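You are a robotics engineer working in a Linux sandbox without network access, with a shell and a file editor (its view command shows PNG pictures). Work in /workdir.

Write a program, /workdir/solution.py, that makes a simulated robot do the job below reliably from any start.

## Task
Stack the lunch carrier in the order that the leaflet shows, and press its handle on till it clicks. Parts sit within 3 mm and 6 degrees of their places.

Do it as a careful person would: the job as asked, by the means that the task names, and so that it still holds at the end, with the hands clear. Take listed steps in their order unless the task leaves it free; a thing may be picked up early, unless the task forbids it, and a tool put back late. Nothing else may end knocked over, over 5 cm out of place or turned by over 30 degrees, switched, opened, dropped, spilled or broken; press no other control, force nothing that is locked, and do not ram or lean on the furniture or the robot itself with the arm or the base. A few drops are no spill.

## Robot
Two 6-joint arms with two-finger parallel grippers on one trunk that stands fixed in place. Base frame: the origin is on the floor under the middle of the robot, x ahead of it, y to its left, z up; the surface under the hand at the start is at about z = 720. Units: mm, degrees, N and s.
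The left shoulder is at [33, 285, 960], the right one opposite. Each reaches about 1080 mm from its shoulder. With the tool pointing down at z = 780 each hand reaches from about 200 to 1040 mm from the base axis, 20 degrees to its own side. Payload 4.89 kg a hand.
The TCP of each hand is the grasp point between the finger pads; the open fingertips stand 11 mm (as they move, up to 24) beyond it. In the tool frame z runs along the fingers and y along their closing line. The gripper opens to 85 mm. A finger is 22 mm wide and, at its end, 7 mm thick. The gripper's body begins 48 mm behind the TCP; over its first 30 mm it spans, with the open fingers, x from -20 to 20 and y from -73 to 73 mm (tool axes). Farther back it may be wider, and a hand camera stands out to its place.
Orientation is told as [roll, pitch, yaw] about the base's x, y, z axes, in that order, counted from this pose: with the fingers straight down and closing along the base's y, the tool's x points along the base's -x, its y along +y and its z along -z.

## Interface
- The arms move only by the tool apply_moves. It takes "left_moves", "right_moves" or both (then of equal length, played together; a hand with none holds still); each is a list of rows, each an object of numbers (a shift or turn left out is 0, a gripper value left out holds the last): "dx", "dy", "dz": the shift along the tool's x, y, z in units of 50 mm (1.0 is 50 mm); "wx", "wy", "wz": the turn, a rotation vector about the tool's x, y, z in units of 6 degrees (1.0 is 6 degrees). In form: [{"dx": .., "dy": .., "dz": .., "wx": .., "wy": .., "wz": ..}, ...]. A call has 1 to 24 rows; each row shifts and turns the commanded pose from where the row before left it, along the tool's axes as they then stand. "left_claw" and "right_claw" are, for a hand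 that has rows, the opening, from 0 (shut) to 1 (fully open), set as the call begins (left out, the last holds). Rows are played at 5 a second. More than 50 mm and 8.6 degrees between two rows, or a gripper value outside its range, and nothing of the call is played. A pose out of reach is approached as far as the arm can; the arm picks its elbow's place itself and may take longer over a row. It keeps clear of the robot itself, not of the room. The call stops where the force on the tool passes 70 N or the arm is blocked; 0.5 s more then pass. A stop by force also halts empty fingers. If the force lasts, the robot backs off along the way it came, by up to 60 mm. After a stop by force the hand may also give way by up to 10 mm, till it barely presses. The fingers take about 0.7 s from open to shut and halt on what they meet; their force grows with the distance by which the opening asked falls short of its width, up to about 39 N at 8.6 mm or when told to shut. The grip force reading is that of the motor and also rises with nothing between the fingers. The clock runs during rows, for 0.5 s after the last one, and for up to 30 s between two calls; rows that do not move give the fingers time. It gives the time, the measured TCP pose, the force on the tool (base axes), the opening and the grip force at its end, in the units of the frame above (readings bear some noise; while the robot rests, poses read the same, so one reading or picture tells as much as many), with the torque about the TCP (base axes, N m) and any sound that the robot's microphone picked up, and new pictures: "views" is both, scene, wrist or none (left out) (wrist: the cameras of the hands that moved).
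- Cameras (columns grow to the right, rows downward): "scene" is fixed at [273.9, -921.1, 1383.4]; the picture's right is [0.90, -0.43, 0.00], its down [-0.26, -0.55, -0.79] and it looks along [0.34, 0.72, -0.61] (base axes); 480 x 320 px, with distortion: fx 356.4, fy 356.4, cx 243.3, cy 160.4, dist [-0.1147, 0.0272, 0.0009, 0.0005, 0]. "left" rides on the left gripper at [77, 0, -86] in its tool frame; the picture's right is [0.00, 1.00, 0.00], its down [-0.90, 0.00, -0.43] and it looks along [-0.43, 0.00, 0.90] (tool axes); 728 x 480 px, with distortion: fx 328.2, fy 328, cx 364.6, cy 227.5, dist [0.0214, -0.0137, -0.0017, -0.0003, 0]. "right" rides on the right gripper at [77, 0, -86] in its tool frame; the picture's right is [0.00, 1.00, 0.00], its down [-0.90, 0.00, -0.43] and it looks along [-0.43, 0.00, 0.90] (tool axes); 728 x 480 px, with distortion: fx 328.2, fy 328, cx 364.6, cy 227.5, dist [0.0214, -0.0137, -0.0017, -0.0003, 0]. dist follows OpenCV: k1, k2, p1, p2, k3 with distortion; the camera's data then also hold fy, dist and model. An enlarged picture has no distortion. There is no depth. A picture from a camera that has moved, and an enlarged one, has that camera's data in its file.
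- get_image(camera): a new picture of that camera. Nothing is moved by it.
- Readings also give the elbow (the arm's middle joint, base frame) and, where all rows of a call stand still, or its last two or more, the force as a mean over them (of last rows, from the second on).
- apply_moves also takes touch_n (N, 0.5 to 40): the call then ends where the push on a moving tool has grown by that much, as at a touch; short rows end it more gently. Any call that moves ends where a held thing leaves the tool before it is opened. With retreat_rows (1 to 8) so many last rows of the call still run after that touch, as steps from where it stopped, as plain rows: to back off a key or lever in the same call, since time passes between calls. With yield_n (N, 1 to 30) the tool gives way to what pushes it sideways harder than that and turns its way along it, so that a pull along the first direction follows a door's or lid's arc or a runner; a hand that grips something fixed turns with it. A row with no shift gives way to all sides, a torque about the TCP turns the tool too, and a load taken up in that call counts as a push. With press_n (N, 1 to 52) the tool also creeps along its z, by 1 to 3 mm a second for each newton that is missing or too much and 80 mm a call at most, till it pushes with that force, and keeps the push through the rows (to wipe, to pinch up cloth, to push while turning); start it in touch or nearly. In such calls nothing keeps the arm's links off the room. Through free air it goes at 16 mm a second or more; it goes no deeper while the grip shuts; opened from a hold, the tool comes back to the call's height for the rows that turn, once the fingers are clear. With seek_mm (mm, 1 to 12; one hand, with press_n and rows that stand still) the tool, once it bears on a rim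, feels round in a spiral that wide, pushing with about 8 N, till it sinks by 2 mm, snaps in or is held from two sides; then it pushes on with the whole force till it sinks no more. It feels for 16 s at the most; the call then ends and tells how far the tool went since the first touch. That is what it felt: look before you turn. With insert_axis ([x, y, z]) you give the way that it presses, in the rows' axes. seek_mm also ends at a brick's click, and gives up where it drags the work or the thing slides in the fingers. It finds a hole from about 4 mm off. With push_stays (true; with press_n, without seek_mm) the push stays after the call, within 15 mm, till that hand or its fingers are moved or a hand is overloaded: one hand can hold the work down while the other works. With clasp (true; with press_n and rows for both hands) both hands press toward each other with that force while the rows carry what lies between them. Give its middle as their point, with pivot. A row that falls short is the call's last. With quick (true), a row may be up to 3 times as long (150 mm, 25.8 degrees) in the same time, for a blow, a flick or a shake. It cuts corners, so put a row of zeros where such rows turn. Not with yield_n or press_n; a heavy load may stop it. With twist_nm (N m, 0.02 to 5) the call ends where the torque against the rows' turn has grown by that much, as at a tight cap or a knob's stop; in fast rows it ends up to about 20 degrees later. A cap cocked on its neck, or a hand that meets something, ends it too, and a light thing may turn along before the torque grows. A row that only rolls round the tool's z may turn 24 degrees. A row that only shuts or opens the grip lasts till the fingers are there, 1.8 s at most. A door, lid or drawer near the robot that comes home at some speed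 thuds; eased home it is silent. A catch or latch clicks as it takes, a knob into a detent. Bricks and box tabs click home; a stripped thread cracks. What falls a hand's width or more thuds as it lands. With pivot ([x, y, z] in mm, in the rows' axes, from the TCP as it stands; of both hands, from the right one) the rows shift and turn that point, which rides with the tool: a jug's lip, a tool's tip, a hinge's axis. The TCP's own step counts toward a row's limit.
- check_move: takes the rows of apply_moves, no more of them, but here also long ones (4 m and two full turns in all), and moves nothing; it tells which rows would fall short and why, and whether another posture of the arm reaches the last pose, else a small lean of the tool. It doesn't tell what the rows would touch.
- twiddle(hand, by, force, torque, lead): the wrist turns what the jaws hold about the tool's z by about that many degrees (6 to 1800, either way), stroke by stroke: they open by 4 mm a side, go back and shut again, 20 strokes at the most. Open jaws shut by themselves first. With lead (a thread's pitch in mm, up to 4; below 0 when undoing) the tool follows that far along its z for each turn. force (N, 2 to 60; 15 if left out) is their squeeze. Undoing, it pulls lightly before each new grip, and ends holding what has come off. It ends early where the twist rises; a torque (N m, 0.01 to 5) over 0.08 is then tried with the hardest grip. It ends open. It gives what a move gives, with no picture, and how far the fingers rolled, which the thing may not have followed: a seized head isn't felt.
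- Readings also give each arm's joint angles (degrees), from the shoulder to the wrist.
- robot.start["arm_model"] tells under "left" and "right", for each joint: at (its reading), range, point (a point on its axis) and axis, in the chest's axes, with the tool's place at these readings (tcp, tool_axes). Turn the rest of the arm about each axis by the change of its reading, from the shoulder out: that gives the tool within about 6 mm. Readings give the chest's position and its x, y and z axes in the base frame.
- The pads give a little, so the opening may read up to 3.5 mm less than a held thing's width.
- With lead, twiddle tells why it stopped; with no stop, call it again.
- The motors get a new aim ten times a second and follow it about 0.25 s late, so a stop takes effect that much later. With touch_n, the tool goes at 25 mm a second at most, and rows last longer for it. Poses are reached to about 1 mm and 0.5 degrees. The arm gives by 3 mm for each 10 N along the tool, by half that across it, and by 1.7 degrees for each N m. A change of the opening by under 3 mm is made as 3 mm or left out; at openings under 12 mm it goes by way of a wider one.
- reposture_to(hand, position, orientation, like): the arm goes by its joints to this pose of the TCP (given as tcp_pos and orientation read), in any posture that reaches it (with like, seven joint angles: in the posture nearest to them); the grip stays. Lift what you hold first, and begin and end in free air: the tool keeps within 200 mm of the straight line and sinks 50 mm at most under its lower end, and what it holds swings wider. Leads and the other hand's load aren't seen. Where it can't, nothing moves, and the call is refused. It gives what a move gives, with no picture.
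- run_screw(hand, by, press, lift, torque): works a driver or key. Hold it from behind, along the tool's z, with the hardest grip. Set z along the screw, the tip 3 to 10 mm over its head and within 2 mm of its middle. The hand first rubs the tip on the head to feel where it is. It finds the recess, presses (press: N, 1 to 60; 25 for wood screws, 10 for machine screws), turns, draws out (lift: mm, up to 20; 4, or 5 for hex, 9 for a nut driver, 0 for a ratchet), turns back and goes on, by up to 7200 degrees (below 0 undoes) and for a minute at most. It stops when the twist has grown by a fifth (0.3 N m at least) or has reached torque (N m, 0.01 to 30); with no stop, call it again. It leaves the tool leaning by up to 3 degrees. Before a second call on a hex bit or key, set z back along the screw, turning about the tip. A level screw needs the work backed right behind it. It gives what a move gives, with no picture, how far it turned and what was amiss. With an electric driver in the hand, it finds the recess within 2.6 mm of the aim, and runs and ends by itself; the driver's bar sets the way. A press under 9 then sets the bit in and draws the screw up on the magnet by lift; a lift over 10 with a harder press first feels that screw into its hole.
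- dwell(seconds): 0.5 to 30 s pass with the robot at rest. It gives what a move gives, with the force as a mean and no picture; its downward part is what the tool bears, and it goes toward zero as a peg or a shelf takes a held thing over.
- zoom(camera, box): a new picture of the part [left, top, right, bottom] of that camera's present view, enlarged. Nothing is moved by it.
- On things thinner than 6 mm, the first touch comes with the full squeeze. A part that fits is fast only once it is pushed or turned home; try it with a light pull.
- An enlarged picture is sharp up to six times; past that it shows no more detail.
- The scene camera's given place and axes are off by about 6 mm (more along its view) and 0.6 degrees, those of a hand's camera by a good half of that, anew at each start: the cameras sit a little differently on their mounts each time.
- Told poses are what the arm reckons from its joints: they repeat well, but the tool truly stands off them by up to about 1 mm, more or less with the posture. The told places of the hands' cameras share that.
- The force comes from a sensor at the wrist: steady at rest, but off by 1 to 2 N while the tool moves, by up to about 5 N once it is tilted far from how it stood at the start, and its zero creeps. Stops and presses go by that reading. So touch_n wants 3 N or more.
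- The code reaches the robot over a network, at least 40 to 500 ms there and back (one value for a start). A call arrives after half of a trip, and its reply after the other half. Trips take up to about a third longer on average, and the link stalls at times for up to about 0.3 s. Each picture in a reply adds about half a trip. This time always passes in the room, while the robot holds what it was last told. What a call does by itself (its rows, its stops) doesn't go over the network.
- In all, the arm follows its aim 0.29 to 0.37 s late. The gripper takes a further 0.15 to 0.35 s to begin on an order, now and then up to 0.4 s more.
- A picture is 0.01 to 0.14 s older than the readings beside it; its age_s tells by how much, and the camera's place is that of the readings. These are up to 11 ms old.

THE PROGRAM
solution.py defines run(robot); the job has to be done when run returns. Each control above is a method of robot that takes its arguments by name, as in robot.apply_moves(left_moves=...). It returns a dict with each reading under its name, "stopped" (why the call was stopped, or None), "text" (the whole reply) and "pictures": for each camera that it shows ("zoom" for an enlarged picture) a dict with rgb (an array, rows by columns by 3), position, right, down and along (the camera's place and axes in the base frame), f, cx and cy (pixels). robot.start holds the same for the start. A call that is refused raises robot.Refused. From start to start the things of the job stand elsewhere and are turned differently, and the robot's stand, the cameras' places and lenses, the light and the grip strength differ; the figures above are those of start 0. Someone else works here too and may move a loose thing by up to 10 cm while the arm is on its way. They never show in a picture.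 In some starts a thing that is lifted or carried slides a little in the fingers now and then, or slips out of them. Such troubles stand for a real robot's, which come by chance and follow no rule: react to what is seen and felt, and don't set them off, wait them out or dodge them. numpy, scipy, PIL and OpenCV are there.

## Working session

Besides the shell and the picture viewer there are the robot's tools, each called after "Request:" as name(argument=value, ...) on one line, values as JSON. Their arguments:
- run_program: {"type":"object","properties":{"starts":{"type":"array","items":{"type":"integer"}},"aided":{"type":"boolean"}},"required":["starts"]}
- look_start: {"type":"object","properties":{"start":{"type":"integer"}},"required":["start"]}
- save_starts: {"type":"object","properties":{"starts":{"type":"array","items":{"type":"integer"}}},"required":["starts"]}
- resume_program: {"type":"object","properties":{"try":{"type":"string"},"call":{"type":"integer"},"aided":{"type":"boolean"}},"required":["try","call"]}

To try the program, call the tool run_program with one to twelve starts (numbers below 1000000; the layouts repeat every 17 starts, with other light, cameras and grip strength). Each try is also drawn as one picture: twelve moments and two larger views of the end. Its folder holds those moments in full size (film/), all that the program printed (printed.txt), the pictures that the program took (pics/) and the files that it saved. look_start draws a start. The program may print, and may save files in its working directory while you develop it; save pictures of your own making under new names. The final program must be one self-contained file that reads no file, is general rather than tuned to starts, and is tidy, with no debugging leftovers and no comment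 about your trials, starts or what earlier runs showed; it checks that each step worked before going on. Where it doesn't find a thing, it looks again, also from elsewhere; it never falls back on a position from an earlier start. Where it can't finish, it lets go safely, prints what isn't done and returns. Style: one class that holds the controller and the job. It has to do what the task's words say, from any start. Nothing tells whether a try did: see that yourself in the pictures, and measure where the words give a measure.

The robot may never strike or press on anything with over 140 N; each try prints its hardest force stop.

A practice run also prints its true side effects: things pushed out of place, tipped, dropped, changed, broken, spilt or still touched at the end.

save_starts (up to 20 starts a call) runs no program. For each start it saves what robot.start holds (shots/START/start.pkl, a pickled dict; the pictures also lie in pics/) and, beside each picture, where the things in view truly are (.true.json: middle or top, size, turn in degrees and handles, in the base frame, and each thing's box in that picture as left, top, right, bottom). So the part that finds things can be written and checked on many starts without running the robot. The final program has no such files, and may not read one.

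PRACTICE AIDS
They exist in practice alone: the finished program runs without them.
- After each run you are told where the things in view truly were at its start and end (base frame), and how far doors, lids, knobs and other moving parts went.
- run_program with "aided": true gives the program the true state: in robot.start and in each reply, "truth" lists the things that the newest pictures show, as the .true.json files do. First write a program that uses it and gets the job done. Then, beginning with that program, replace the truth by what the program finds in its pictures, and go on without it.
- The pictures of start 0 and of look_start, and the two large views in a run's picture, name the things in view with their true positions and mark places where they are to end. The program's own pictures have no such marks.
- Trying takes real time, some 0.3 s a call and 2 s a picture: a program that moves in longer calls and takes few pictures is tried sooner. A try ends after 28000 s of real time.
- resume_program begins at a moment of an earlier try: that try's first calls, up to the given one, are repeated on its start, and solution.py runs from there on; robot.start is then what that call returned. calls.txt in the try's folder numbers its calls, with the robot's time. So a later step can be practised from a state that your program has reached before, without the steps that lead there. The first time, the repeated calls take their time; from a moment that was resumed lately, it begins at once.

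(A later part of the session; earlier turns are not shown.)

```bash
cd /workdir; cat src/e_find.py; cat src/d_pic.py
```

```text
# ---------------------------------------------------------------- finding things

ON_TABLE = (20, 20, 1.5, 0.15, 0.15, 10)
PROPPED_UP = (20, 20, 8, 5, 5, 10)
CONVINCING = 0.85


def edge_field(view):
    """The edge direction at each pixel as a doubled angle, up to 1 long, and 0 where the hand is."""
    if view.field is None:
        image = cv2.GaussianBlur(view.image, (0, 0), 1.0)
        slope = cv2.Sobel(image, -1, 1, 0) + 1j * cv2.Sobel(image, -1, 0, 1)
        slope *= 47 / (image.mean(2, keepdims=True) + 60)
        energy = (np.abs(slope) ** 2).mean(2)
        field = (slope ** 2).mean(2) / (energy + max(4.0, 9 * np.quantile(energy, 0.35)))
        rows, columns = np.mgrid[:image.shape[0]:4, :image.shape[1]:4]
        rays = np.c_[(np.c_[columns.ravel(), rows.ravel()] - view.centre) / view.focal, np.ones(rows.size)]
        free = ~hidden(view.eye, carry(view.camera, 200 * rays), view.solids).reshape(rows.shape)
        field *= np.kron(free, np.ones((4, 4)))[:field.shape[0], :field.shape[1]]
        field[[0, -1]], field[:, [0, -1]] = 0, 0
        view.field = field.astype(np.complex64)
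    return view.field


def agreement(view, points, tangents):
    """1 where an edge runs along the tangent at a point, -1 where it runs across, 0 where there is none."""
    pixel = project(view, points)
    way = (project(view, points + tangents) - pixel) @ [1, 1j]
    index = np.clip(np.rint(pixel), 0, view.size - 1).astype(int)
    return -(edge_field(view)[index[..., 1], index[..., 0]] * np.conj(way) ** 2).real / (np.abs(way) ** 2 + 1e-9)


def match_template(view, template, spots, yaw):
    """How well the picture's edges follow a template at each of the spots."""
    template = moved_outline(template, standing(0, 0, yaw, 0))
    parts = np.array_split(spots[:, None], len(spots) // 2000 + 1)
    return np.concatenate([agreement(view, part + template[:, :3], template[:, 3:6]).mean(1) for part in parts])


def merit(view, shape, p, others=(), share=0.7):
    """How well a picture bears a pose out; it counts for less if under that share of the outline is in sight."""
    outline = visible_outline(view, shape, p, others)
    return agreement(view, outline.points, outline.tangent).sum() / max(len(outline.points), share * len(shape.outline))


def rated_fit(view, shape, starts, freedom, reach, others=(), share=0.7, doubt=False, prior=None, about=None):
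    """The best of the fits from several starts, with its merit, that of its ends, and whether these will do.

    With doubt, all the poses that only the ends tell apart are tried as well.
    """
    def rated(start):
        result = fit(view, shape, start, freedom, reach, others, prior, about)
        result.merit = merit(view, shape, result.pose, others, share)
        result.ends = merit(view, shape.ends, result.pose, others, 0.15) if shape.doubts else 1.0
        result.good = result.merit > shape.least_merit and result.ends > (0.15 if shape is HANDLE else 0.3)
        result.rank = result.merit - (0 if prior is None else 0.012 * np.linalg.norm(difference(result.pose, prior)))
        return result

    best = rated(starts[0])
    for start in starts[1:]:
        if best.merit < CONVINCING:
            best = max(best, rated(start), key=lambda result: result.rank)
    if doubt and best.merit > 0.25 and best.ends < 0.7:
        rivals = (best.pose @ change for change in shape.doubts)
        rival = rated(max(rivals, key=lambda p: merit(view, shape.ends, p, others, 0.5)))
        if rival.merit > best.merit and rival.ends > max(0.4, best.ends + 0.1):
            return rival
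    return best


def spots_in(low, high, z, step):
    x, y = np.meshgrid(np.arange(low[0], high[0] + step, step), np.arange(low[1], high[1] + step, step))
    return np.c_[x.ravel(), y.ravel(), np.full(x.size, z)]


def best_places(view, template, spots, yaws, count, least):
    """The best matches of a template that lie apart from each other, as poses."""
    if not len(spots):
        return []
    scores = np.zeros((len(yaws), len(spots)))
    for row, yaw in zip(scores, yaws):
        likely = np.argsort(-match_template(view, template[::4], spots, yaw))[:max(1500, len(spots) // 12)]
        row[likely] = match_template(view, template, spots[likely], yaw)
    best, found = scores.max(0), []
    while len(found) < count and best.max() > least:
        i = best.argmax()
        found.append(pose(spots[i], turn(yaws[scores[:, i].argmax()] * Z)))
        best[np.linalg.norm(spots - spots[i], axis=1) < 16] = 0
    return found


def best_turns(view, shape, place, count=2):
    """The turns about a place at which a shape's marks show best."""
    if shape.marks is None:
        return [place]
    spots, yaws = spots_in(place[:2, 3] - 2, place[:2, 3] + 2, place[2, 3], 2), np.arange(0, 180, 1.5)
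    scores, found = np.array([match_template(view, shape.marks, spots, yaw).max() for yaw in yaws]), []
    for _ in range(count):
        yaw = yaws[scores.argmax()]
        found.append(place @ pose(rotation=turn(yaw * Z)))
        scores[np.abs(wrapped(yaws - yaw, 180)) < 10] = -1
    return found


def hue_saturation(view, rgb):
    """Hue and saturation of colours, with the cast of the picture's grey parts taken out."""
    sample = view.image[::6, ::6].reshape(-1, 3)
    grey = np.median(sample[sample.min(1) >= np.median(sample.min(1))], 0)
    balanced = (rgb * (grey.mean() / grey) / 255).astype(np.float32)
    hsv = cv2.cvtColor(balanced.reshape(-1, 1, 3), cv2.COLOR_RGB2HSV).reshape(rgb.shape)
    return hsv[..., 0], hsv[..., 1]


def seen_colours(views, p, points):
    """Hue, saturation and brightness at those of a thing's points that are in sight."""
    points, found = carry(p, points), [np.zeros((0, 3))]
    for view in views:
        seen = points[in_picture(view, points) & ~hidden(view.eye, points, view.solids)]
        if len(seen):
            rgb = colours(view, seen)
            found.append(np.c_[(*hue_saturation(view, rgb), rgb.mean(1))])
    return np.vstack(found)


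def tin_colour(views, p):
    ears = [[x, y, 47.5] for x in (-72, -66, 66, 72) for y in (-10.5, 10.5)]
    hue, saturation, _ = seen_colours(views, p, ears).T
    for name, wanted in HUES.items():
        if len(hue) and np.mean((np.abs(wrapped(hue - wanted)) < 20) & (saturation > 0.35)) >= 0.6:
            return name
    return None


def looks_like_lid(views, p):
    knob = seen_colours(views, p, ring(31, 4, 6)[:, :3])
    top = seen_colours(views, p, ring(11, 40, 12)[:, :3])
    return len(knob) > 0 and len(top) > 0 and np.median(top[:, 1]) < 0.3 and \
        np.median(knob[:, 2]) < 0.7 * np.median(top[:, 2])


def is_wood(hue, saturation):
    return (np.abs(wrapped(hue - 14)) < 22) & (saturation > 0.22)


def guesses(view, shape, low, high, taken, level):
    """Poses at which a shape may rest at a level between two corners, clear of the taken solids."""
    def spots(z, step):
        grid = spots_in(low, high, z, step)
        return grid[in_picture(view, grid, -20) & (distances(grid + 10 * Z, taken) > 5)]

    if shape is LEAFLET:
        return best_places(view, shape.coarse, spots(level, 4), np.arange(-9, 10, 1.5), 2, 0.12)
    if shape is not HANDLE:
        places = best_places(view, shape.coarse, spots(level, 2.5), [0], 6, 0.2)
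        return [p for place in places for p in best_turns(view, shape, place)]
    found = []
    for rests in ([np.eye(4)], [HANDLE_ON_ITS_SIDE, HALF_TURN @ HANDLE_ON_ITS_SIDE]):
        height = carry(rests[0], GRIP_HEIGHT * Z)[2]
        grid = spots(level + height, 2.5)
        if len(grid):
            grid = grid[is_wood(*hue_saturation(view, colours(view, grid, 2)))]
        for place in best_places(view, shape.coarse, grid, np.arange(0, 180, 4), 2, 0.3):
            found += [shifted(place, -height * Z) @ rest for rest in rests]
    return found


def search(views, shape, low, high, others=(), freedom=ON_TABLE, level=TABLE):
    """Fits of a shape in the pictures, the best first, each with the view that shows it."""
    found = []
    for view in views:
        for guess in guesses(view, shape, low, high, others, level):
            found.append(rated_fit(view, shape, [guess], freedom, 5.0, others))
    return sorted(found, key=lambda result: -result.merit)


def is_thing(name, result):
    """Whether a fit shows the thing of that name."""
    if name in HUES:
        return result.good and tin_colour([result.view], result.pose) == name
    return result.good and (name != "lid" or looks_like_lid([result.view], result.pose))


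def leaflet_order(view, leaflet):
    """The tins' colours from the bottom up in the leaflet's drawing of the finished carrier, or None."""
    grid = spots_in([28, 14], [76, 100], 0, 1.0)
    points = carry(leaflet @ LEAFLET_FACE, grid)
    hue, saturation = hue_saturation(view, colours(view, points))
    heights = {}
    for name, wanted in HUES.items():
        band = (np.abs(wrapped(hue - wanted)) < 18) & (saturation > 0.45) & in_picture(view, points)
        if band.sum() < 300 or np.std(grid[band, 1]) > 14:
            return None
        heights[name] = np.median(grid[band, 1])
    order = sorted(heights, key=heights.get)
    return order if min(np.diff([heights[name] for name in order])) > 14 else None


def solve_mount(sightings):
    """The camera mount that makes the sightings of one standing tin agree, and their worst disagreement."""
    first = sightings[0].pose
    weights = [np.linalg.inv(np.linalg.cholesky(
        np.linalg.inv(s.information + 1e-3 * np.eye(6)) + np.diag([0.25] * 3 + [0.05] * 3) ** 2)) for s in sightings]

    def errors(x):
        mount, tin = nudged(np.eye(4), x[:6]), standing(x[6], x[7], x[8], TABLE + x[9])
        return [difference(s.view.told @ mount @ inverse(s.view.camera) @ s.pose, tin) for s in sightings]

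    def residuals(x):
        return np.r_[np.concatenate([w @ e for w, e in zip(weights, errors(x))]),
                     x[:6] / [3, 3, 8, 0.5, 0.5, 0.5], x[9] / 0.15]

    x = least_squares(residuals, np.r_[np.zeros(6), first[:2, 3], heading(first), 0], loss="soft_l1", f_scale=2).x
    return nudged(np.eye(4), x[:6]), max(np.linalg.norm(e[:3]) for e in errors(x))


# ---------------------------------------------------------------- pictures

def make_view(picture, mount=np.eye(4), solids=()):
    """A picture with its camera; mount corrects the told camera pose, solids are in the way."""
    axes = np.c_[picture["right"], picture["down"], picture["along"]]
    told = pose(picture["position"], Rotation.from_matrix(axes).as_matrix())
    image = picture["rgb"].astype(np.float32)
    image *= 128 / max(float(np.median(image[::4, ::4])), 30)
    camera = told @ mount
    return Record(told=told, camera=camera, eye=camera[:3, 3], image=image, solids=list(solids), blurred={}, field=None,
                  focal=np.array([picture["f"], picture.get("fy", picture["f"])], float),
                  centre=np.array([picture["cx"], picture["cy"]], float),
                  dist=np.array(picture.get("dist", np.zeros(5)), float),
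                  size=np.array(image.shape[1::-1], float))


def project(view, points):
    local = (np.asarray(points, float) - view.eye) @ view.camera[:3, :3]
    xy = np.clip(local[..., :2] / np.maximum(local[..., 2:], 1.0), -1.7, 1.7)
    if view.dist.any():
        k1, k2, p1, p2, k3 = view.dist
        x, y = xy[..., 0], xy[..., 1]
        r2 = np.minimum(x * x + y * y, 2.5)
        radial = 1 + r2 * (k1 + r2 * (k2 + r2 * k3))
        xy = np.stack([x * radial + 2 * p1 * x * y + p2 * (r2 + 2 * x * x),
                       y * radial + 2 * p2 * x * y + p1 * (r2 + 2 * y * y)], -1)
    return xy * view.focal + view.centre


def in_picture(view, points, margin=4):
    pixel = project(view, points)
    ahead = (points - view.eye) @ view.camera[:3, 2] > 20
    return ahead & (pixel >= margin).all(-1) & (pixel < view.size - margin).all(-1)


def colours(view, points, blur=0.7):
    """The picture's colours where the points appear."""
    blur = max(0.5, round(2 * blur) / 2)
    if blur not in view.blurred:
        view.blurred[blur] = cv2.GaussianBlur(view.image, (0, 0), blur)
    pixel = project(view, points).astype(np.float32)
    count = pixel.size // 2
    grid = np.resize(pixel, (count // 256 + 1, 256, 2))
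    found = cv2.remap(view.blurred[blur], grid, None, cv2.INTER_LINEAR, borderMode=cv2.BORDER_REPLICATE)
    return found.reshape(-1, 3)[:count].reshape(pixel.shape[:-1] + (3,))


def visible_outline(view, shape, p, others=()):
    points, tangent, normal, dark, usable = silhouette(shape, p, view.eye)
    usable &= in_picture(view, points)
    index = np.flatnonzero(usable)
    solids = placed(shape.solids, p) + view.solids + list(others)
    index = index[~hidden(view.eye, points[index] + 0.6 * normal[index], solids)]
    return Record(points=points[index], tangent=tangent[index], normal=normal[index], dark=dark[index])


def edges_near(view, outline, reach):
    """Offsets (mm) and strengths (0 to 1) of the picture's best edges across each outline point."""
    depth = (outline.points - view.eye) @ view.camera[:3, 2]
    pixel_mm = np.median(depth) / view.focal[0]
    step = max(0.7 * pixel_mm, reach / 24)
    half = int(np.ceil(reach / step)) + 2
    offsets = np.arange(-half, half + 1) * step
    along = np.linspace(-1, 1, 5) * max(1.0, 2 * pixel_mm)
    grid = (outline.points[:, None, None] + outline.normal[:, None, None] * offsets[:, None, None]
            + outline.tangent[:, None, None] * along[:, None])
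    profile = colours(view, grid, max(0.8, 0.8 * step / pixel_mm)).mean(2)
    slope = (profile[:, 2:] - profile[:, :-2]) / (profile[:, 1:-1].mean(2, keepdims=True) + 60) * 188
    light = slope.mean(2)
    size = np.sqrt(light ** 2 + 0.5 * ((slope - light[..., None]) ** 2).mean(2))
    size[(outline.dark[:, None] > 0) & (light < 0)] = 0
    left, middle, right = size[:, :-2], size[:, 1:-1], size[:, 2:]
    peak = (middle > left) & (middle >= right)
    place = offsets[2:-2] + step * peak * 0.5 * (left - right) / np.minimum(left - 2 * middle + right, -1e-6)
    floor = max(2.0, 2.5 * np.quantile(size, 0.35))
    strength = peak * middle ** 2 / (middle ** 2 + floor ** 2)
    strength *= np.sqrt(middle / (cv2.dilate(middle, np.ones((1, 11), np.uint8)) + 1e-6))
    best = np.argsort(-strength, 1)[:, :4]
    return np.take_along_axis(place, best, 1), np.take_along_axis(strength, best, 1), pixel_mm


def fit(view, shape, guess, freedom, reach=6.0, others=(), prior=None, about=None):
    """Fits a shape's outline to a picture.

    freedom holds the spreads of the six errors of the prior (else the guess), along and round the axes of about.
    The result has the pose, the share of the outline that lies on edges, and the information gained.
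    """
    prior = guess if prior is None else prior
    about = pose(prior[:3, 3]) if about is None else about
    basis = np.kron(np.eye(2), about[:3, :3].T)
    basis[:3, 3:] = about[:3, :3].T @ np.radians(np.cross(np.eye(3), about[:3, 3] - prior[:3, 3])).T
    stiffness = basis.T @ np.diag(1 / np.square(np.asarray(freedom, float))) @ basis
    result = Record(pose=guess, view=view, support=0.0, information=np.zeros((6, 6)))
    for span in [s for s in (reach, reach / 2, reach / 4) if s > 2.0] + [2.0, 1.5]:
        p = result.pose
        outline = visible_outline(view, shape, p, others)
        if len(outline.points) < 8:
            break
        offset, strength, pixel_mm = edges_near(view, outline, span)
        jacobian = np.c_[outline.normal, np.radians(np.cross(outline.points - p[:3, 3], outline.normal))]
        finest = max(0.2, 0.6 * pixel_mm)
        step, pull = np.zeros(6), difference(prior, p)
        for width in np.maximum(span * np.geomspace(0.5, 0.12, 12), finest):
            match = strength * np.exp(-0.5 * ((offset - (jacobian @ step)[:, None]) / width) ** 2)
            share = match / (match.sum(1, keepdims=True) + 0.15) / (6 * width ** 2)
            information = jacobian.T @ (jacobian * share.sum(1, keepdims=True))
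            step = np.linalg.solve(information + stiffness, jacobian.T @ (share * offset).sum(1) + stiffness @ pull)
        match = strength * np.exp(-0.5 * ((offset - (jacobian @ step)[:, None]) / (2 * finest)) ** 2)
        result = Record(pose=nudged(p, step), view=view, support=float(match.max(1).mean()), information=information)
    return result
```

```bash
cd /workdir; grep -n "VIEW\|PRINT\|IDENT" runs/020_start69/log.txt | head -70; cat dev/lib.py; ls runs/020_start69/pics | head -80 | tr '\n' ' '
```

```text
3:VIEW 1 left t=5.3 by survey get_bearings
5:VIEW 2 left t=8.3 by survey get_bearings
7:VIEW 3 left t=11.0 by survey get_bearings
10:VIEW 4 right t=18.1 by survey get_bearings
12:VIEW 5 right t=21.3 by survey get_bearings
14:VIEW 6 right t=24.3 by survey get_bearings
15:  IDENT red [ 639.41 -455.77  717.75   20.49    0.02] 0.89 ([636.0, -453.0, 747.0], -159.0, 0)
16:  IDENT yellow [ 912.67 -501.99  722.4    93.68    0.03] 0.85 ([909.0, -499.0, 747.0], -86.0, 0)
17:  IDENT blue [556.39  64.27 722.55 125.     0.15] 0.89 ([557.0, 64.0, 747.0], 125.0, 0)
20:VIEW 7 right t=31.7 by look_at calibrate
23:VIEW 8 right t=35.7 by look_at calibrate
26:VIEW 9 right t=39.3 by look_at calibrate
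29:VIEW 10 right t=42.9 by look_at calibrate
32:VIEW 11 right t=46.7 by look_at calibrate
37:VIEW 12 left t=55.9 by look_at calibrate
40:VIEW 13 left t=61.0 by look_at calibrate
43:VIEW 14 left t=64.9 by look_at calibrate
46:VIEW 15 left t=68.7 by look_at calibrate
49:VIEW 16 left t=72.6 by look_at calibrate
52:  IDENT red [ 634.63 -453.69  719.06   20.61    0.01] 0.89 ([636.0, -453.0, 747.0], -159.0, 0)
53:  IDENT yellow [ 907.79 -499.87  718.91   93.69    0.04] 0.85 ([909.0, -499.0, 747.0], -86.0, 0)
54:  IDENT blue [556.55  64.31 720.37 125.02   0.01] 0.89 ([557.0, 64.0, 747.0], 125.0, 0)
55:  IDENT lid [763.2  -14.4  719.89  -0.     0.02] 0.98 ([764.0, -15.0, 736.0], 48.0, 0)
56:  IDENT leaflet [ 905.43 -158.02  720.15   -2.88    0.04] 0.85 ([1004.0, -163.0, 853.0], -93.0, 0)
57:  IDENT frame [ 755.06 -235.92  721.22  162.78    0.09] 0.75 ([756.0, -235.0, 819.0], 163.0, 0)
58:  IDENT handle [ 627.61 -239.11  737.    -88.2   100.02] 0.75 ([604.0, -242.0, 732.0], -88.0, 100)
62:VIEW 17 right t=111.8 by read_leaflet attempt
63:  IDENT leaflet [ 904.6  -158.98  722.32   -3.08    0.13] 0.8 ([1004.0, -163.0, 853.0], -93.0, 0)
66:VIEW 18 right t=115.0 by find install
74:VIEW 19 right t=119.6 by find fetch
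79:VIEW 20 right t=123.1 by look_at approach
82:VIEW 21 right t=126.8 by look_at approach
85:VIEW 22 right t=129.6 by look_at approach
90:VIEW 23 right t=141.9 by line_up hover
96:VIEW 24 right t=148.6 by line_up put_on
109:VIEW 25 right t=174.1 by is_seated install
113:VIEW 26 right t=177.7 by find install
120:VIEW 27 right t=182.5 by find fetch
125:VIEW 28 right t=187.3 by look_at approach
128:VIEW 29 right t=190.9 by look_at approach
131:VIEW 30 right t=193.6 by look_at approach
136:PRINT Trouble: the blue slipped out of the right hand.
138:VIEW 31 right t=206.1 by find install
142:  IDENT blue MISSING  ([508.0, -287.0, 747.0], -171.0, 0)
147:VIEW 32 right t=210.2 by find fetch
149:  IDENT blue MISSING  ([508.0, -287.0, 747.0], -171.0, 0)
151:  IDENT blue MISSING  ([508.0, -287.0, 747.0], -171.0, 0)
153:  IDENT blue MISSING  ([508.0, -287.0, 747.0], -171.0, 0)
156:VIEW 33 right t=214.2 by find fetch
158:  IDENT blue MISSING  ([508.0, -287.0, 747.0], -171.0, 0)
160:  IDENT blue MISSING  ([508.0, -287.0, 747.0], -171.0, 0)
162:  IDENT blue MISSING  ([508.0, -287.0, 747.0], -171.0, 0)
165:VIEW 34 right t=220.3 by find fetch
167:  IDENT blue MISSING  ([508.0, -287.0, 747.0], -171.0, 0)
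169:  IDENT blue MISSING  ([508.0, -287.0, 747.0], -171.0, 0)
171:  IDENT blue MISSING  ([508.0, -287.0, 747.0], -171.0, 0)
174:VIEW 35 right t=226.8 by find fetch
176:  IDENT blue MISSING  ([508.0, -287.0, 747.0], -171.0, 0)
178:  IDENT blue MISSING  ([508.0, -287.0, 747.0], -171.0, 0)
180:  IDENT blue MISSING  ([508.0, -287.0, 747.0], -171.0, 0)
184:VIEW 36 left t=236.9 by survey <genexpr>
186:VIEW 37 left t=240.0 by survey <genexpr>
188:VIEW 38 left t=242.7 by survey <genexpr>
191:VIEW 39 right t=249.9 by survey <genexpr>
193:VIEW 40 right t=253.0 by survey <genexpr>
195:VIEW 41 right t=256.1 by survey <genexpr>
196:  IDENT blue [ 507.24 -285.31  720.35    9.51    0.05] 0.88 ([508.0, -287.0, 747.0], -171.0, 0)
199:VIEW 42 right t=266.3 by look_at approach
202:VIEW 43 right t=270.2 by look_at approach
205:VIEW 44 right t=272.9 by look_at approach
import glob,pickle,json,sys,time
exec(''.join(open(f).read() for f in sorted(glob.glob('/workdir/src/[a-f]_*.py'))))
np.set_printoptions(precision=2,suppress=True,linewidth=170)
def draw(view,shape,p,others=(),im=None,col=(0,255,0)):
    if im is None: im=np.clip(view.image[...,::-1],0,255).astype(np.uint8).copy()
    o=visible_outline(view,shape,p,others)
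    for u in project(view,o.points): cv2.circle(im,(int(round(u[0]*16)),int(round(u[1]*16))),12,col,-1,cv2.LINE_AA,4)
    return im
def grid(ims,nc,sc=.7,out='/workdir/dev/m.png'):
    W,H=int(728*sc),int(480*sc); ims=[cv2.resize(i,(W,H),interpolation=cv2.INTER_AREA) for i in ims]
    while len(ims)%nc: ims.append(ims[0]*0)
    cv2.imwrite(out,np.vstack([np.hstack(ims[i:i+nc]) for i in range(0,len(ims),nc)]))

def load(run,n,mount=None):
    d=pickle.load(open(f'/workdir/runs/{run}/v{n:03d}.pkl','rb')); pic=dict(d['pic'],rgb=cv2.imdecode(d['png'],1))
    v=make_view(pic,d['mount'] if mount is None else mount[d['hand']],d['solids']); v.d=d; return v
def bgr(v): return np.clip(v.image[...,::-1],0,255).astype(np.uint8).copy()
def P6(p): return np.r_[p[:3, 3], heading(p), lean(p)]
000_left.json 000_left.png 000_right.json 000_right.png 000_scene.json 000_scene.png 004_left.json 004_left.png 006_left.json 006_left.png 009_left.json 009_left.png 013_right.json 013_right.png 015_right.json 015_right.png 018_right.json 018_right.png 021_zoom.json 021_zoom.png 023_zoom.json 023_zoom.png 026_zoom.json 026_zoom.png 028_zoom.json 028_zoom.png 031_zoom.json 031_zoom.png 035_zoom.json 035_zoom.png 038_zoom.json 038_zoom.png 040_zoom.json 040_zoom.png 043_zoom.json 043_zoom.png 045_zoom.json 045_zoom.png 049_right.json 049_right.png 052_right.json 052_right.png 054_right.json 054_right.png 057_zoom.json 057_zoom.png 059_zoom.json 059_zoom.png 061_zoom.json 061_zoom.png 068_right.json 068_right.png 072_right.json 072_right.png 084_right.json 084_right.png 088_right.json 088_right.png 090_right.json 090_right.png 093_zoom.json 093_zoom.png 095_zoom.json 095_zoom.png 097_zoom.json 097_zoom.png 103_right.json 103_right.png 106_right.json 106_right.png 108_right.json 108_right.png 110_right.json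 110_right.png 113_right.json 113_right.png 116_left.json 116_left.png 119_left.json 119_left.png 
```

View /workdir/runs/020_start69/film.png

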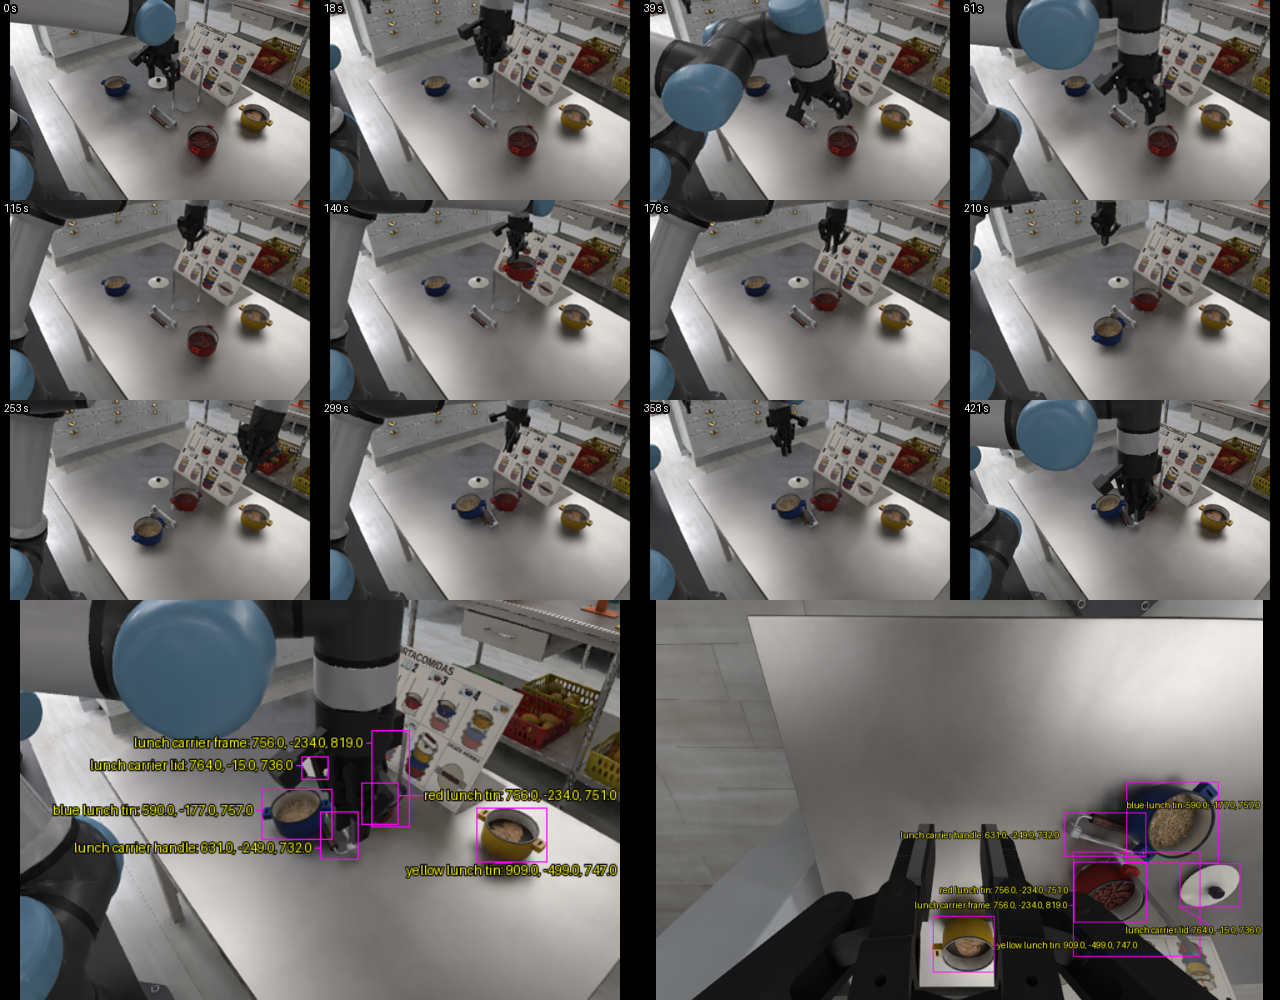

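```bash
cd /workdir; sed -n 128,150p runs/020_start69/log.txt | cut -c1-260; echo ...; sed -n 196,232p runs/020_start69/log.txt | cut -c1-260; cat src/c_parts.py
```

```text
VIEW 29 right t=190.9 by look_at approach
    fit confirm ['red'] merit 0.94 d [ 0.05  0.2  -0.39 -0.01 -0.2  -0.  ] at [556.23  63.25 719.61 124.62   0.2 ] turn 0.86
  t=193.6 r feel_towards/<genexpr>/line n=7 [512.4, 32.7, 782.8] [0.1, 0.2, -55.5] err 0.5 0.25 F [0.2, 0.5, 0.5] w 22.1 {'touch_n': 4}  
VIEW 30 right t=193.6 by look_at approach
    fit confirm ['red'] merit 0.91 d [ 0.07 -0.18 -0.55 -0.   -0.24  0.03] at [556.3   63.07 719.45 124.65   0.24] turn 0.79
  t=196.2 r take/grasp/set_fingers n=3 [512.2, 32.6, 783.0] [0.1, 0.2, -55.4] err 0.4 0.17 F [-1.1, 0.6, 2.3] w 5.3 {'right_claw': 0.0}  
  t=197.9 r take/rise/line n=4 [512.4, 33.0, 833.1] [-0.1, 0.2, -55.5] err 0.6 0.20 F [0.1, 0.2, -2.4] w 5.3   
  t=203.6 r put_on/hover/travel n=34 [633.0, -136.3, 1001.3] [-0.1, 0.4, -16.8] err 183.8 0.20 F [0.2, 0.3, 0.4] w 0.0  stopped in row 23 (right hand): the held thing left the tool; the commanded pose is now the measured one thud
PRINT Trouble: the blue slipped out of the right hand.
  t=206.1 r find/go_to_see/travel n=8 [749.8, -236.5, 1022.4] [-0.1, 7.9, 15.1] err 0.6 0.26 F [-0.2, 0.2, 0.3] w 0.0   
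VIEW 31 right t=206.1 by find install
    fit confirm carrier merit 0.83 d [ 0.03 -0.26 -0.6   0.    0.09  0.29] at [ 755.03 -235.18  719.4   163.35    0.09] turn 0.68
    fit take_stock ['red'] merit 0.85 d [-0.25  0.35 -0.41 -0.04  0.01  0.1 ] at [ 907.54 -499.52  719.59   93.79    0.04] turn 0.75
    fit take_stock ['red'] merit 0.03 d [ 0.38  0.95 -0.3  -0.   -0.01 -2.04] at [648.56 -84.18 719.7   -2.04   0.01] turn 0.04
  IDENT blue MISSING  ([508.0, -287.0, 747.0], -171.0, 0)
  cpu 0.0
    fit take_stock ['lid'] merit 0.91 d [ 0.69 -0.01 -2.41 -0.02  0.02  0.  ] at [763.89 -14.41 717.59   0.     0.02] turn 1.00
    fit take_stock ['handle'] merit 0.70 d [-0.22 -2.68  0.38 -0.01  0.03  0.44] at [ 627.39 -241.79  736.61  -87.76   99.97] turn 0.69
  t=210.2 r find/go_to_see/travel n=8 [644.0, -87.6, 1022.2] [0.2, 8.2, 29.6] err 0.6 0.29 F [0.6, 0.2, -0.1] w 0.0   
VIEW 32 right t=210.2 by find fetch
    fit confirm ['red'] merit 0.03 d [ 4.34  3.53 -0.04 -0.    0.    4.1 ] at [652.52 -81.59 719.96   4.1    0.  ] turn -0.03
  IDENT blue MISSING  ([508.0, -287.0, 747.0], -171.0, 0)
  cpu 0.1
...
  IDENT blue [ 507.24 -285.31  720.35    9.51    0.05] 0.88 ([508.0, -287.0, 747.0], -171.0, 0)
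  cpu 7.6
  t=266.3 r take/approach/travel n=14 [498.6, -231.8, 852.8] [0.0, -0.1, 9.2] err 0.4 0.33 F [0.1, 0.6, 0.6] w 22.1 {'right_claw': 0.25882352941176473}  
VIEW 42 right t=266.3 by look_at approach
    fit confirm ['red'] merit 0.93 d [ 0.06 -1.79 -0.47 -0.03 -0.08 -0.42] at [ 507.3  -287.1   719.53    9.09    0.09] turn 0.88
  t=270.2 r feel_towards/<genexpr>/line n=12 [499.4, -234.1, 807.3] [0.0, 0.0, 9.2] err 0.7 0.11 F [-0.2, 0.5, 0.7] w 22.1 {'touch_n': 4}  
VIEW 43 right t=270.2 by look_at approach
    fit confirm ['red'] merit 0.93 d [ 0.22  0.34 -0.45 -0.1  -0.15  0.01] at [ 507.52 -286.76  719.55    9.1     0.18] turn 0.89
  t=272.9 r feel_towards/<genexpr>/line n=7 [498.8, -234.0, 781.9] [0.0, 0.0, 9.2] err 0.8 0.10 F [0.1, 0.3, 0.6] w 22.1 {'touch_n': 4}  
VIEW 44 right t=272.9 by look_at approach
    fit confirm ['red'] merit 0.89 d [ 0.21 -0.38 -0.68 -0.16 -0.17  0.02] at [ 507.73 -287.14  719.32    9.13    0.24] turn 0.86
  t=275.4 r take/grasp/set_fingers n=3 [498.8, -234.1, 781.9] [0.0, -0.1, 9.2] err 0.7 0.12 F [-0.6, 0.5, 0.8] w 5.3 {'right_claw': 0.0}  
  t=277.1 r take/rise/line n=4 [498.5, -233.7, 831.9] [0.2, 0.0, 9.2] err 0.6 0.21 F [0.0, 0.6, -2.3] w 5.3   
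  t=280.9 r put_on/hover/travel n=28 [593.7, -216.1, 961.8] [-0.2, -0.1, -16.5] err 183.1 0.42 F [-0.1, 0.2, 0.4] w 0.0  stopped in row 14 (right hand): the held thing left the tool; the commanded pose is now the measured one 
PRINT Trouble: the blue slipped out of the right hand.
  t=283.5 r find/go_to_see/travel n=8 [749.3, -236.5, 1021.2] [0.0, 8.0, 14.6] err 0.9 0.28 F [-0.2, 0.1, 0.0] w 0.0   
VIEW 45 right t=283.5 by find install
    fit confirm carrier merit 0.83 d [ 0.15  0.02 -0.56 -0.01  0.11 -0.1 ] at [ 755.18 -235.16  719.44  163.25    0.11] turn 0.70
    fit take_stock ['red'] merit 0.85 d [-0.05  0.35 -0.41 -0.04  0.01  0.1 ] at [ 907.74 -499.52  719.59   93.79    0.04] turn 0.76
    fit take_stock ['red'] merit 0.03 d [ 1.41  2.48 -0.24  0.    0.   -1.05] at [ 580.1  -265.49  719.76   -1.05    0.  ] turn 0.08
  IDENT blue [ 583.29 -173.35  720.08  139.44    0.04] 0.72 ([590.0, -177.0, 757.0], 139.0, 12)
  cpu 0.6
    fit take_stock ['lid'] merit 0.91 d [ 0.71  0.07 -2.27 -0.01  0.02  0.  ] at [763.91 -14.33 717.73   0.     0.02] turn 1.00
  t=287.7 r find/go_to_see/travel n=8 [578.7, -175.8, 1023.0] [-0.1, 7.8, 25.0] err 0.5 0.30 F [0.2, 0.2, 0.0] w 0.0   
VIEW 46 right t=287.7 by find fetch
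    fit confirm ['red'] merit 0.81 d [ 4.18 -2.84  3.27 -0.02 -0.04  1.93] at [ 587.47 -176.19  723.27  141.37    0.05] turn 0.70
    fit take_stock ['red'] merit 0.82 d [-1.62  0.67 -0.15 -0.01  0.    0.44] at [ 906.17 -499.2   719.85   94.13    0.01] turn 0.68
    fit take_stock carrier merit 0.74 d [-1.24 -0.22 -0.26 -0.05  0.02 -0.08] at [ 753.94 -235.39  719.74  163.17    0.05] turn 0.69
  t=292.4 r take/approach/travel n=12 [553.7, -218.3, 856.5] [-0.2, 0.1, -38.4] err 0.7 0.35 F [-0.1, 0.6, 0.4] w 22.1 {'right_claw': 0.25882352941176473}  
VIEW 47 right t=292.4 by look_at approach
    fit confirm ['red'] merit 0.50 d [-2.34  0.9   1.52 -0.01 -0.04 -0.82] at [ 585.13 -175.3   721.52  140.55    0.04] turn 0.12
PRINT Trouble: the blue is no longer where it was.
  t=295.2 r install/clear_hands/line n=5 [553.2, -218.3, 906.0] [0.0, 0.0, -38.4] err 0.6 0.18 F [-0.2, 0.1, 0.3] w 22.1   
  t=298.6 r find/go_to_see/travel n=12 [749.5, -232.5, 1021.5] [0.1, 7.8, -30.2] err 1.1 0.24 F [-0.5, 0.1, 0.3] w 22.1   
VIEW 48 right t=298.6 by find install
    fit confirm carrier merit 0.83 d [-0.49  0.38 -0.24  0.01  0.11 -0.29] at [ 754.68 -234.78  719.76  162.96    0.11] turn 0.72
    fit take_stock ['red'] merit 0.82 d [-8.01  0.8  -0.98  0.01  0.01 -1.79] at [ 579.46 -175.39  719.02  139.58    0.02] turn 0.89
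# ---------------------------------------------------------------- the things of the job
# Origins lie in the middle of the underside; x runs through the ears, straps or sockets.
# "coarse" and "marks" are sparse templates that find a thing's place and its turn.
# "doubts" are changes of the pose under which the round or long edges still fit, so that only the ends tell.

STRAP_OFFSET = 65.8
STRAP_TOP = 198.0
BASE_TOP = 3.5
TIN_HEIGHT = 54.6
TIN_WALL = 53.85
EAR_BOTTOM = 34.4
NESTING = 5.6
GRIP_HEIGHT = 39.9
CROSSBAR_HEIGHT = 3.4
SOCKET_DEPTH = 14.0
HUES = {"red": 2.0, "yellow": 45.0, "blue": 222.0}
ALL_TURNS = [standing(0, 0, yaw, 0) for yaw in np.arange(-90, 90, 0.75)]
ALL_SLIDES = [pose(shift * X) for shift in np.arange(-35, 35, 0.7)]


def make_shape(outline, solids, coarse, least_merit, marks=None, doubts=()):
    is_end = np.abs(outline[:, 3]) < 0.5 if doubts is ALL_SLIDES else np.abs(outline[:, 0]) > TIN_WALL + 1
    return Record(outline=outline, solids=solids, coarse=coarse, least_merit=least_merit, marks=marks, doubts=doubts,
                  ends=Record(outline=outline[is_end], solids=solids))


def tin_shape():
    centre, half = np.array([STRAP_OFFSET, 0, 41.0]), np.array([9.6, 13.4, 6.55])
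    ear = [box_outline(centre, half, 0.9, (8, 12, 4))]
    for side in (1, -1):
        ear.append(bar([STRAP_OFFSET + 2.45 * side, -7, 47.75], [STRAP_OFFSET + 2.45 * side, 7, 47.75], 4))
        ear.append(bar([STRAP_OFFSET - 1.5, 7.95 * side, 47.75], [STRAP_OFFSET + 1.5, 7.95 * side, 47.75], 2))
    marks = [bar([75, -11, 47], [75, 11, 47], 6), bar([59, 13.4, 47], [73, 13.4, 47], 4),
             bar([59, -13.4, 47], [73, -13.4, 47], 4)]
    outline = np.vstack([ring(53.7, TIN_WALL, 140, 1.6, 0.65, 0.2, dark=1), both_ends(ear)])
    solids = [cylinder([0, 0, 28.2], 55.1, 23.3), box(centre, half - 0.5), box(centre * [-1, 1, 1], half - 0.5)]
    coarse = np.vstack([ring(54, 55.3, 20), ring(54, 51.9, 19)])
    return make_shape(outline, solids, coarse, 0.6, both_ends(marks), ALL_TURNS)


def frame_shape():
    x = STRAP_OFFSET
    end = [bar([53, 0, 1.2], [70, 0, 1.2], 7, 11.3 * Y, 1.2 * Z), bar([66, -10, 1.2], [66, 10, 1.2], 8, 5 * X, 1.2 * Z),
           bar([x, 0, 10], [x, 0, 189], 50, 1.45 * X, 6.9 * Y), bar([x, -2.8, 197], [x, 2.8, 197], 5, 0.65 * X, Z)]
    marks = [bar([x, -3, STRAP_TOP], [x, 3, STRAP_TOP], 1)]
    solids = [cylinder([0, 0, 1.2], 51.0, 1.7), box([0, 0, 1.2], [71, 11.3, 1.7])]
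    for side in (1, -1):
        end.append(bar([x, 6.55 * side, 191.4], [x, 3.6 * side, 197.3], 4, 1.05 * X))
        marks.append(bar([x, 6.9 * side, 10], [x, 6.9 * side, 189], 14))
        solids += [box([x * side, 0, 95.4], [1.45, 6.9, 95.4]), box([x * side, 0, 191], [0.65, 3.8, 6])]
    outline = np.vstack([ring(1.2, 51.0, 100, 0, 1.2), both_ends(end)])
    return make_shape(outline, solids, ring(2, 51.0, 36), 0.48, both_ends(marks), ALL_TURNS)


def lid_shape():
    outline = np.vstack([ring(6.95, 52.85, 120, 2.5, 0, 0.5), ring(25.4, 8.7, 40, 2, 4.4, 1, dark=1)])
    solids = [cylinder([0, 0, 6.95], 55.3, 1.5), cylinder([0, 0, 25.4], 11.2, 5.4)]
    return make_shape(outline, solids, np.vstack([ring(7, 55.7, 28), ring(26, 12.3, 10)]), 0.7)


def handle_shape():
    along_x = turn(90 * Y)
    centre, half = np.array([STRAP_OFFSET, 0, 9.0]), np.array([9.0, 13.5, 9.0])
    end = [box_outline(centre, half, 1.0, (6, 9, 6)),
           bar([47, 0, GRIP_HEIGHT], [57, 0, GRIP_HEIGHT], 4, radius=2.9),
           bar([STRAP_OFFSET, 0, 19], [STRAP_OFFSET, 0, 31], 5, radius=2.9),
           moved_outline(ring(42.3, 6.7, 16, 1, 0.5, 1.5, dark=1), pose(GRIP_HEIGHT * Z, along_x))]
    end += [bar([x, -10, 18], [x, 10, 18], 9) for x in (STRAP_OFFSET - 7.8, STRAP_OFFSET + 7.8)]
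    middle = [bar([-41, 0, GRIP_HEIGHT], [41, 0, GRIP_HEIGHT], 36, radius=9.45, dark=1),
              bar([-54, 0, CROSSBAR_HEIGHT], [54, 0, CROSSBAR_HEIGHT], 36, 8 * Y, 1.2 * Z)]
    solids = [cylinder(GRIP_HEIGHT * Z, 9.0, 43.8, along_x), box(CROSSBAR_HEIGHT * Z, [58, 8, 1.2])]
    for side in (1, -1):
        solids += [box(centre * [side, 1, 1], half - 0.5), cylinder([STRAP_OFFSET * side, 0, 26], 2.7, 11),
                   cylinder([53 * side, 0, GRIP_HEIGHT], 2.7, 9, along_x)]
    coarse = both_ends([bar([-42, 9.8, 0], [42, 9.8, 0], 9), bar([44.3, -6, 0], [44.3, 6, 0], 3)])
    return make_shape(np.vstack(middle + [both_ends(end)]), solids, coarse, 0.48, doubts=ALL_SLIDES)


LEAFLET_FACE = pose(rotation=np.c_[-Y, turn(30 * Y) @ Z, turn(30 * Y) @ -X])


def leaflet_shape():
    """The origin is the middle of the bottom edge, and the board leans back towards +x."""
    border = [bar([-205, 3, 0], [205, 3, 0], 50), bar([-205, 303, 0], [205, 303, 0], 20),
              bar([210, 6, 0], [210, 300, 0], 25), bar([-210, 6, 0], [-210, 300, 0], 25)]
    grid = [bar([x, 12, 0], [x, 270, 0], 16, radius=0.8, dark=1) for x in (-101, 0, 101)]
    grid.append(bar([-200, 142, 0], [200, 142, 0], 25, radius=0.8, dark=1))
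    outline = moved_outline(np.vstack(border + grid), LEAFLET_FACE)
    return make_shape(outline, placed([box([0, 152, -6], [208, 149, 3])], LEAFLET_FACE), outline[::3], 0.48)


TIN, FRAME, LID, HANDLE, LEAFLET = tin_shape(), frame_shape(), lid_shape(), handle_shape(), leaflet_shape()
SHAPES = {"frame": FRAME, "lid": LID, "handle": HANDLE, "leaflet": LEAFLET, **dict.fromkeys(HUES, TIN)}
HANDLE_ON_ITS_SIDE = pose(9.3 * Z, turn(100 * X)) @ pose(-GRIP_HEIGHT * Z)


def resting(p):
    """The nearest pose in which a thing rests on the table, unless it is clearly propped up."""
    rest = HANDLE_ON_ITS_SIDE if lean(p) > 45 else np.eye(4)
    foot = p @ inverse(rest)
    return p if foot[2, 3] > TABLE + 12 or lean(foot) > 4 else standing(*foot[:2, 3], heading(foot)) @ rest


def sits_in(name, p, seat):
    """Whether a part's measured pose is that of its seat; the handle may still rock and stand a little proud."""
    offset = inverse(seat) @ p
    if name == "handle":
        low = offset[2, 3] + STRAP_OFFSET * abs(offset[2, 0]) < SOCKET_DEPTH / 2
    else:
        low = offset[2, 3] + TIN_WALL * np.radians(lean(p) - 1) < 3
    aligned = name == "lid" or abs(wrapped(heading(offset), 180)) < 4
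    return low and aligned and np.hypot(*offset[:2, 3]) < 4.5


def carrier_shape(stacked):
    """The frame together with the parts on it, which are given by their poses in the frame."""
    tins = [p for name, p in stacked.items() if name in HUES]
    if not tins:
        return FRAME
    straps = FRAME.outline[FRAME.outline[:, 2] > tins[-1][2, 3] + TIN_HEIGHT]
    outline = [straps, moved_outline(TIN.outline, tins[-1])]
    outline += [moved_outline(SHAPES[name].outline, p) for name, p in stacked.items() if name not in HUES]
    top = "lid" if "lid" in stacked else list(stacked)[-1]
    solids = FRAME.solids + [solid for name, p in stacked.items() for solid in placed(SHAPES[name].solids, p)]
    coarse = moved_outline(SHAPES[top].coarse, stacked[top])
    return make_shape(np.vstack(outline), solids, coarse, 0.5, moved_outline(TIN.marks, tins[-1]), ALL_TURNS)


FINGERS_DOWN = np.diag([-1.0, 1.0, -1.0])


def fingertip(opening):
    """How far the fingertips stand beyond the TCP."""
    return float(np.interp(opening, [0, 25, 50, 70, 85], [24, 23.5, 20.5, 16, 11]))


def gripper_solids(opening):
    tip = fingertip(opening)
    solids = [box([0, 0, -84], [20, 75, 38])]
    for side in (1, -1):
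        solids += [box([0, side * (opening / 2 + 7), tip - 25], [12.5, 8.5, 26]),
                   box([0, side * (opening / 2 + 17), tip - 57], [17, 18.5, 19])]
    return solids
```

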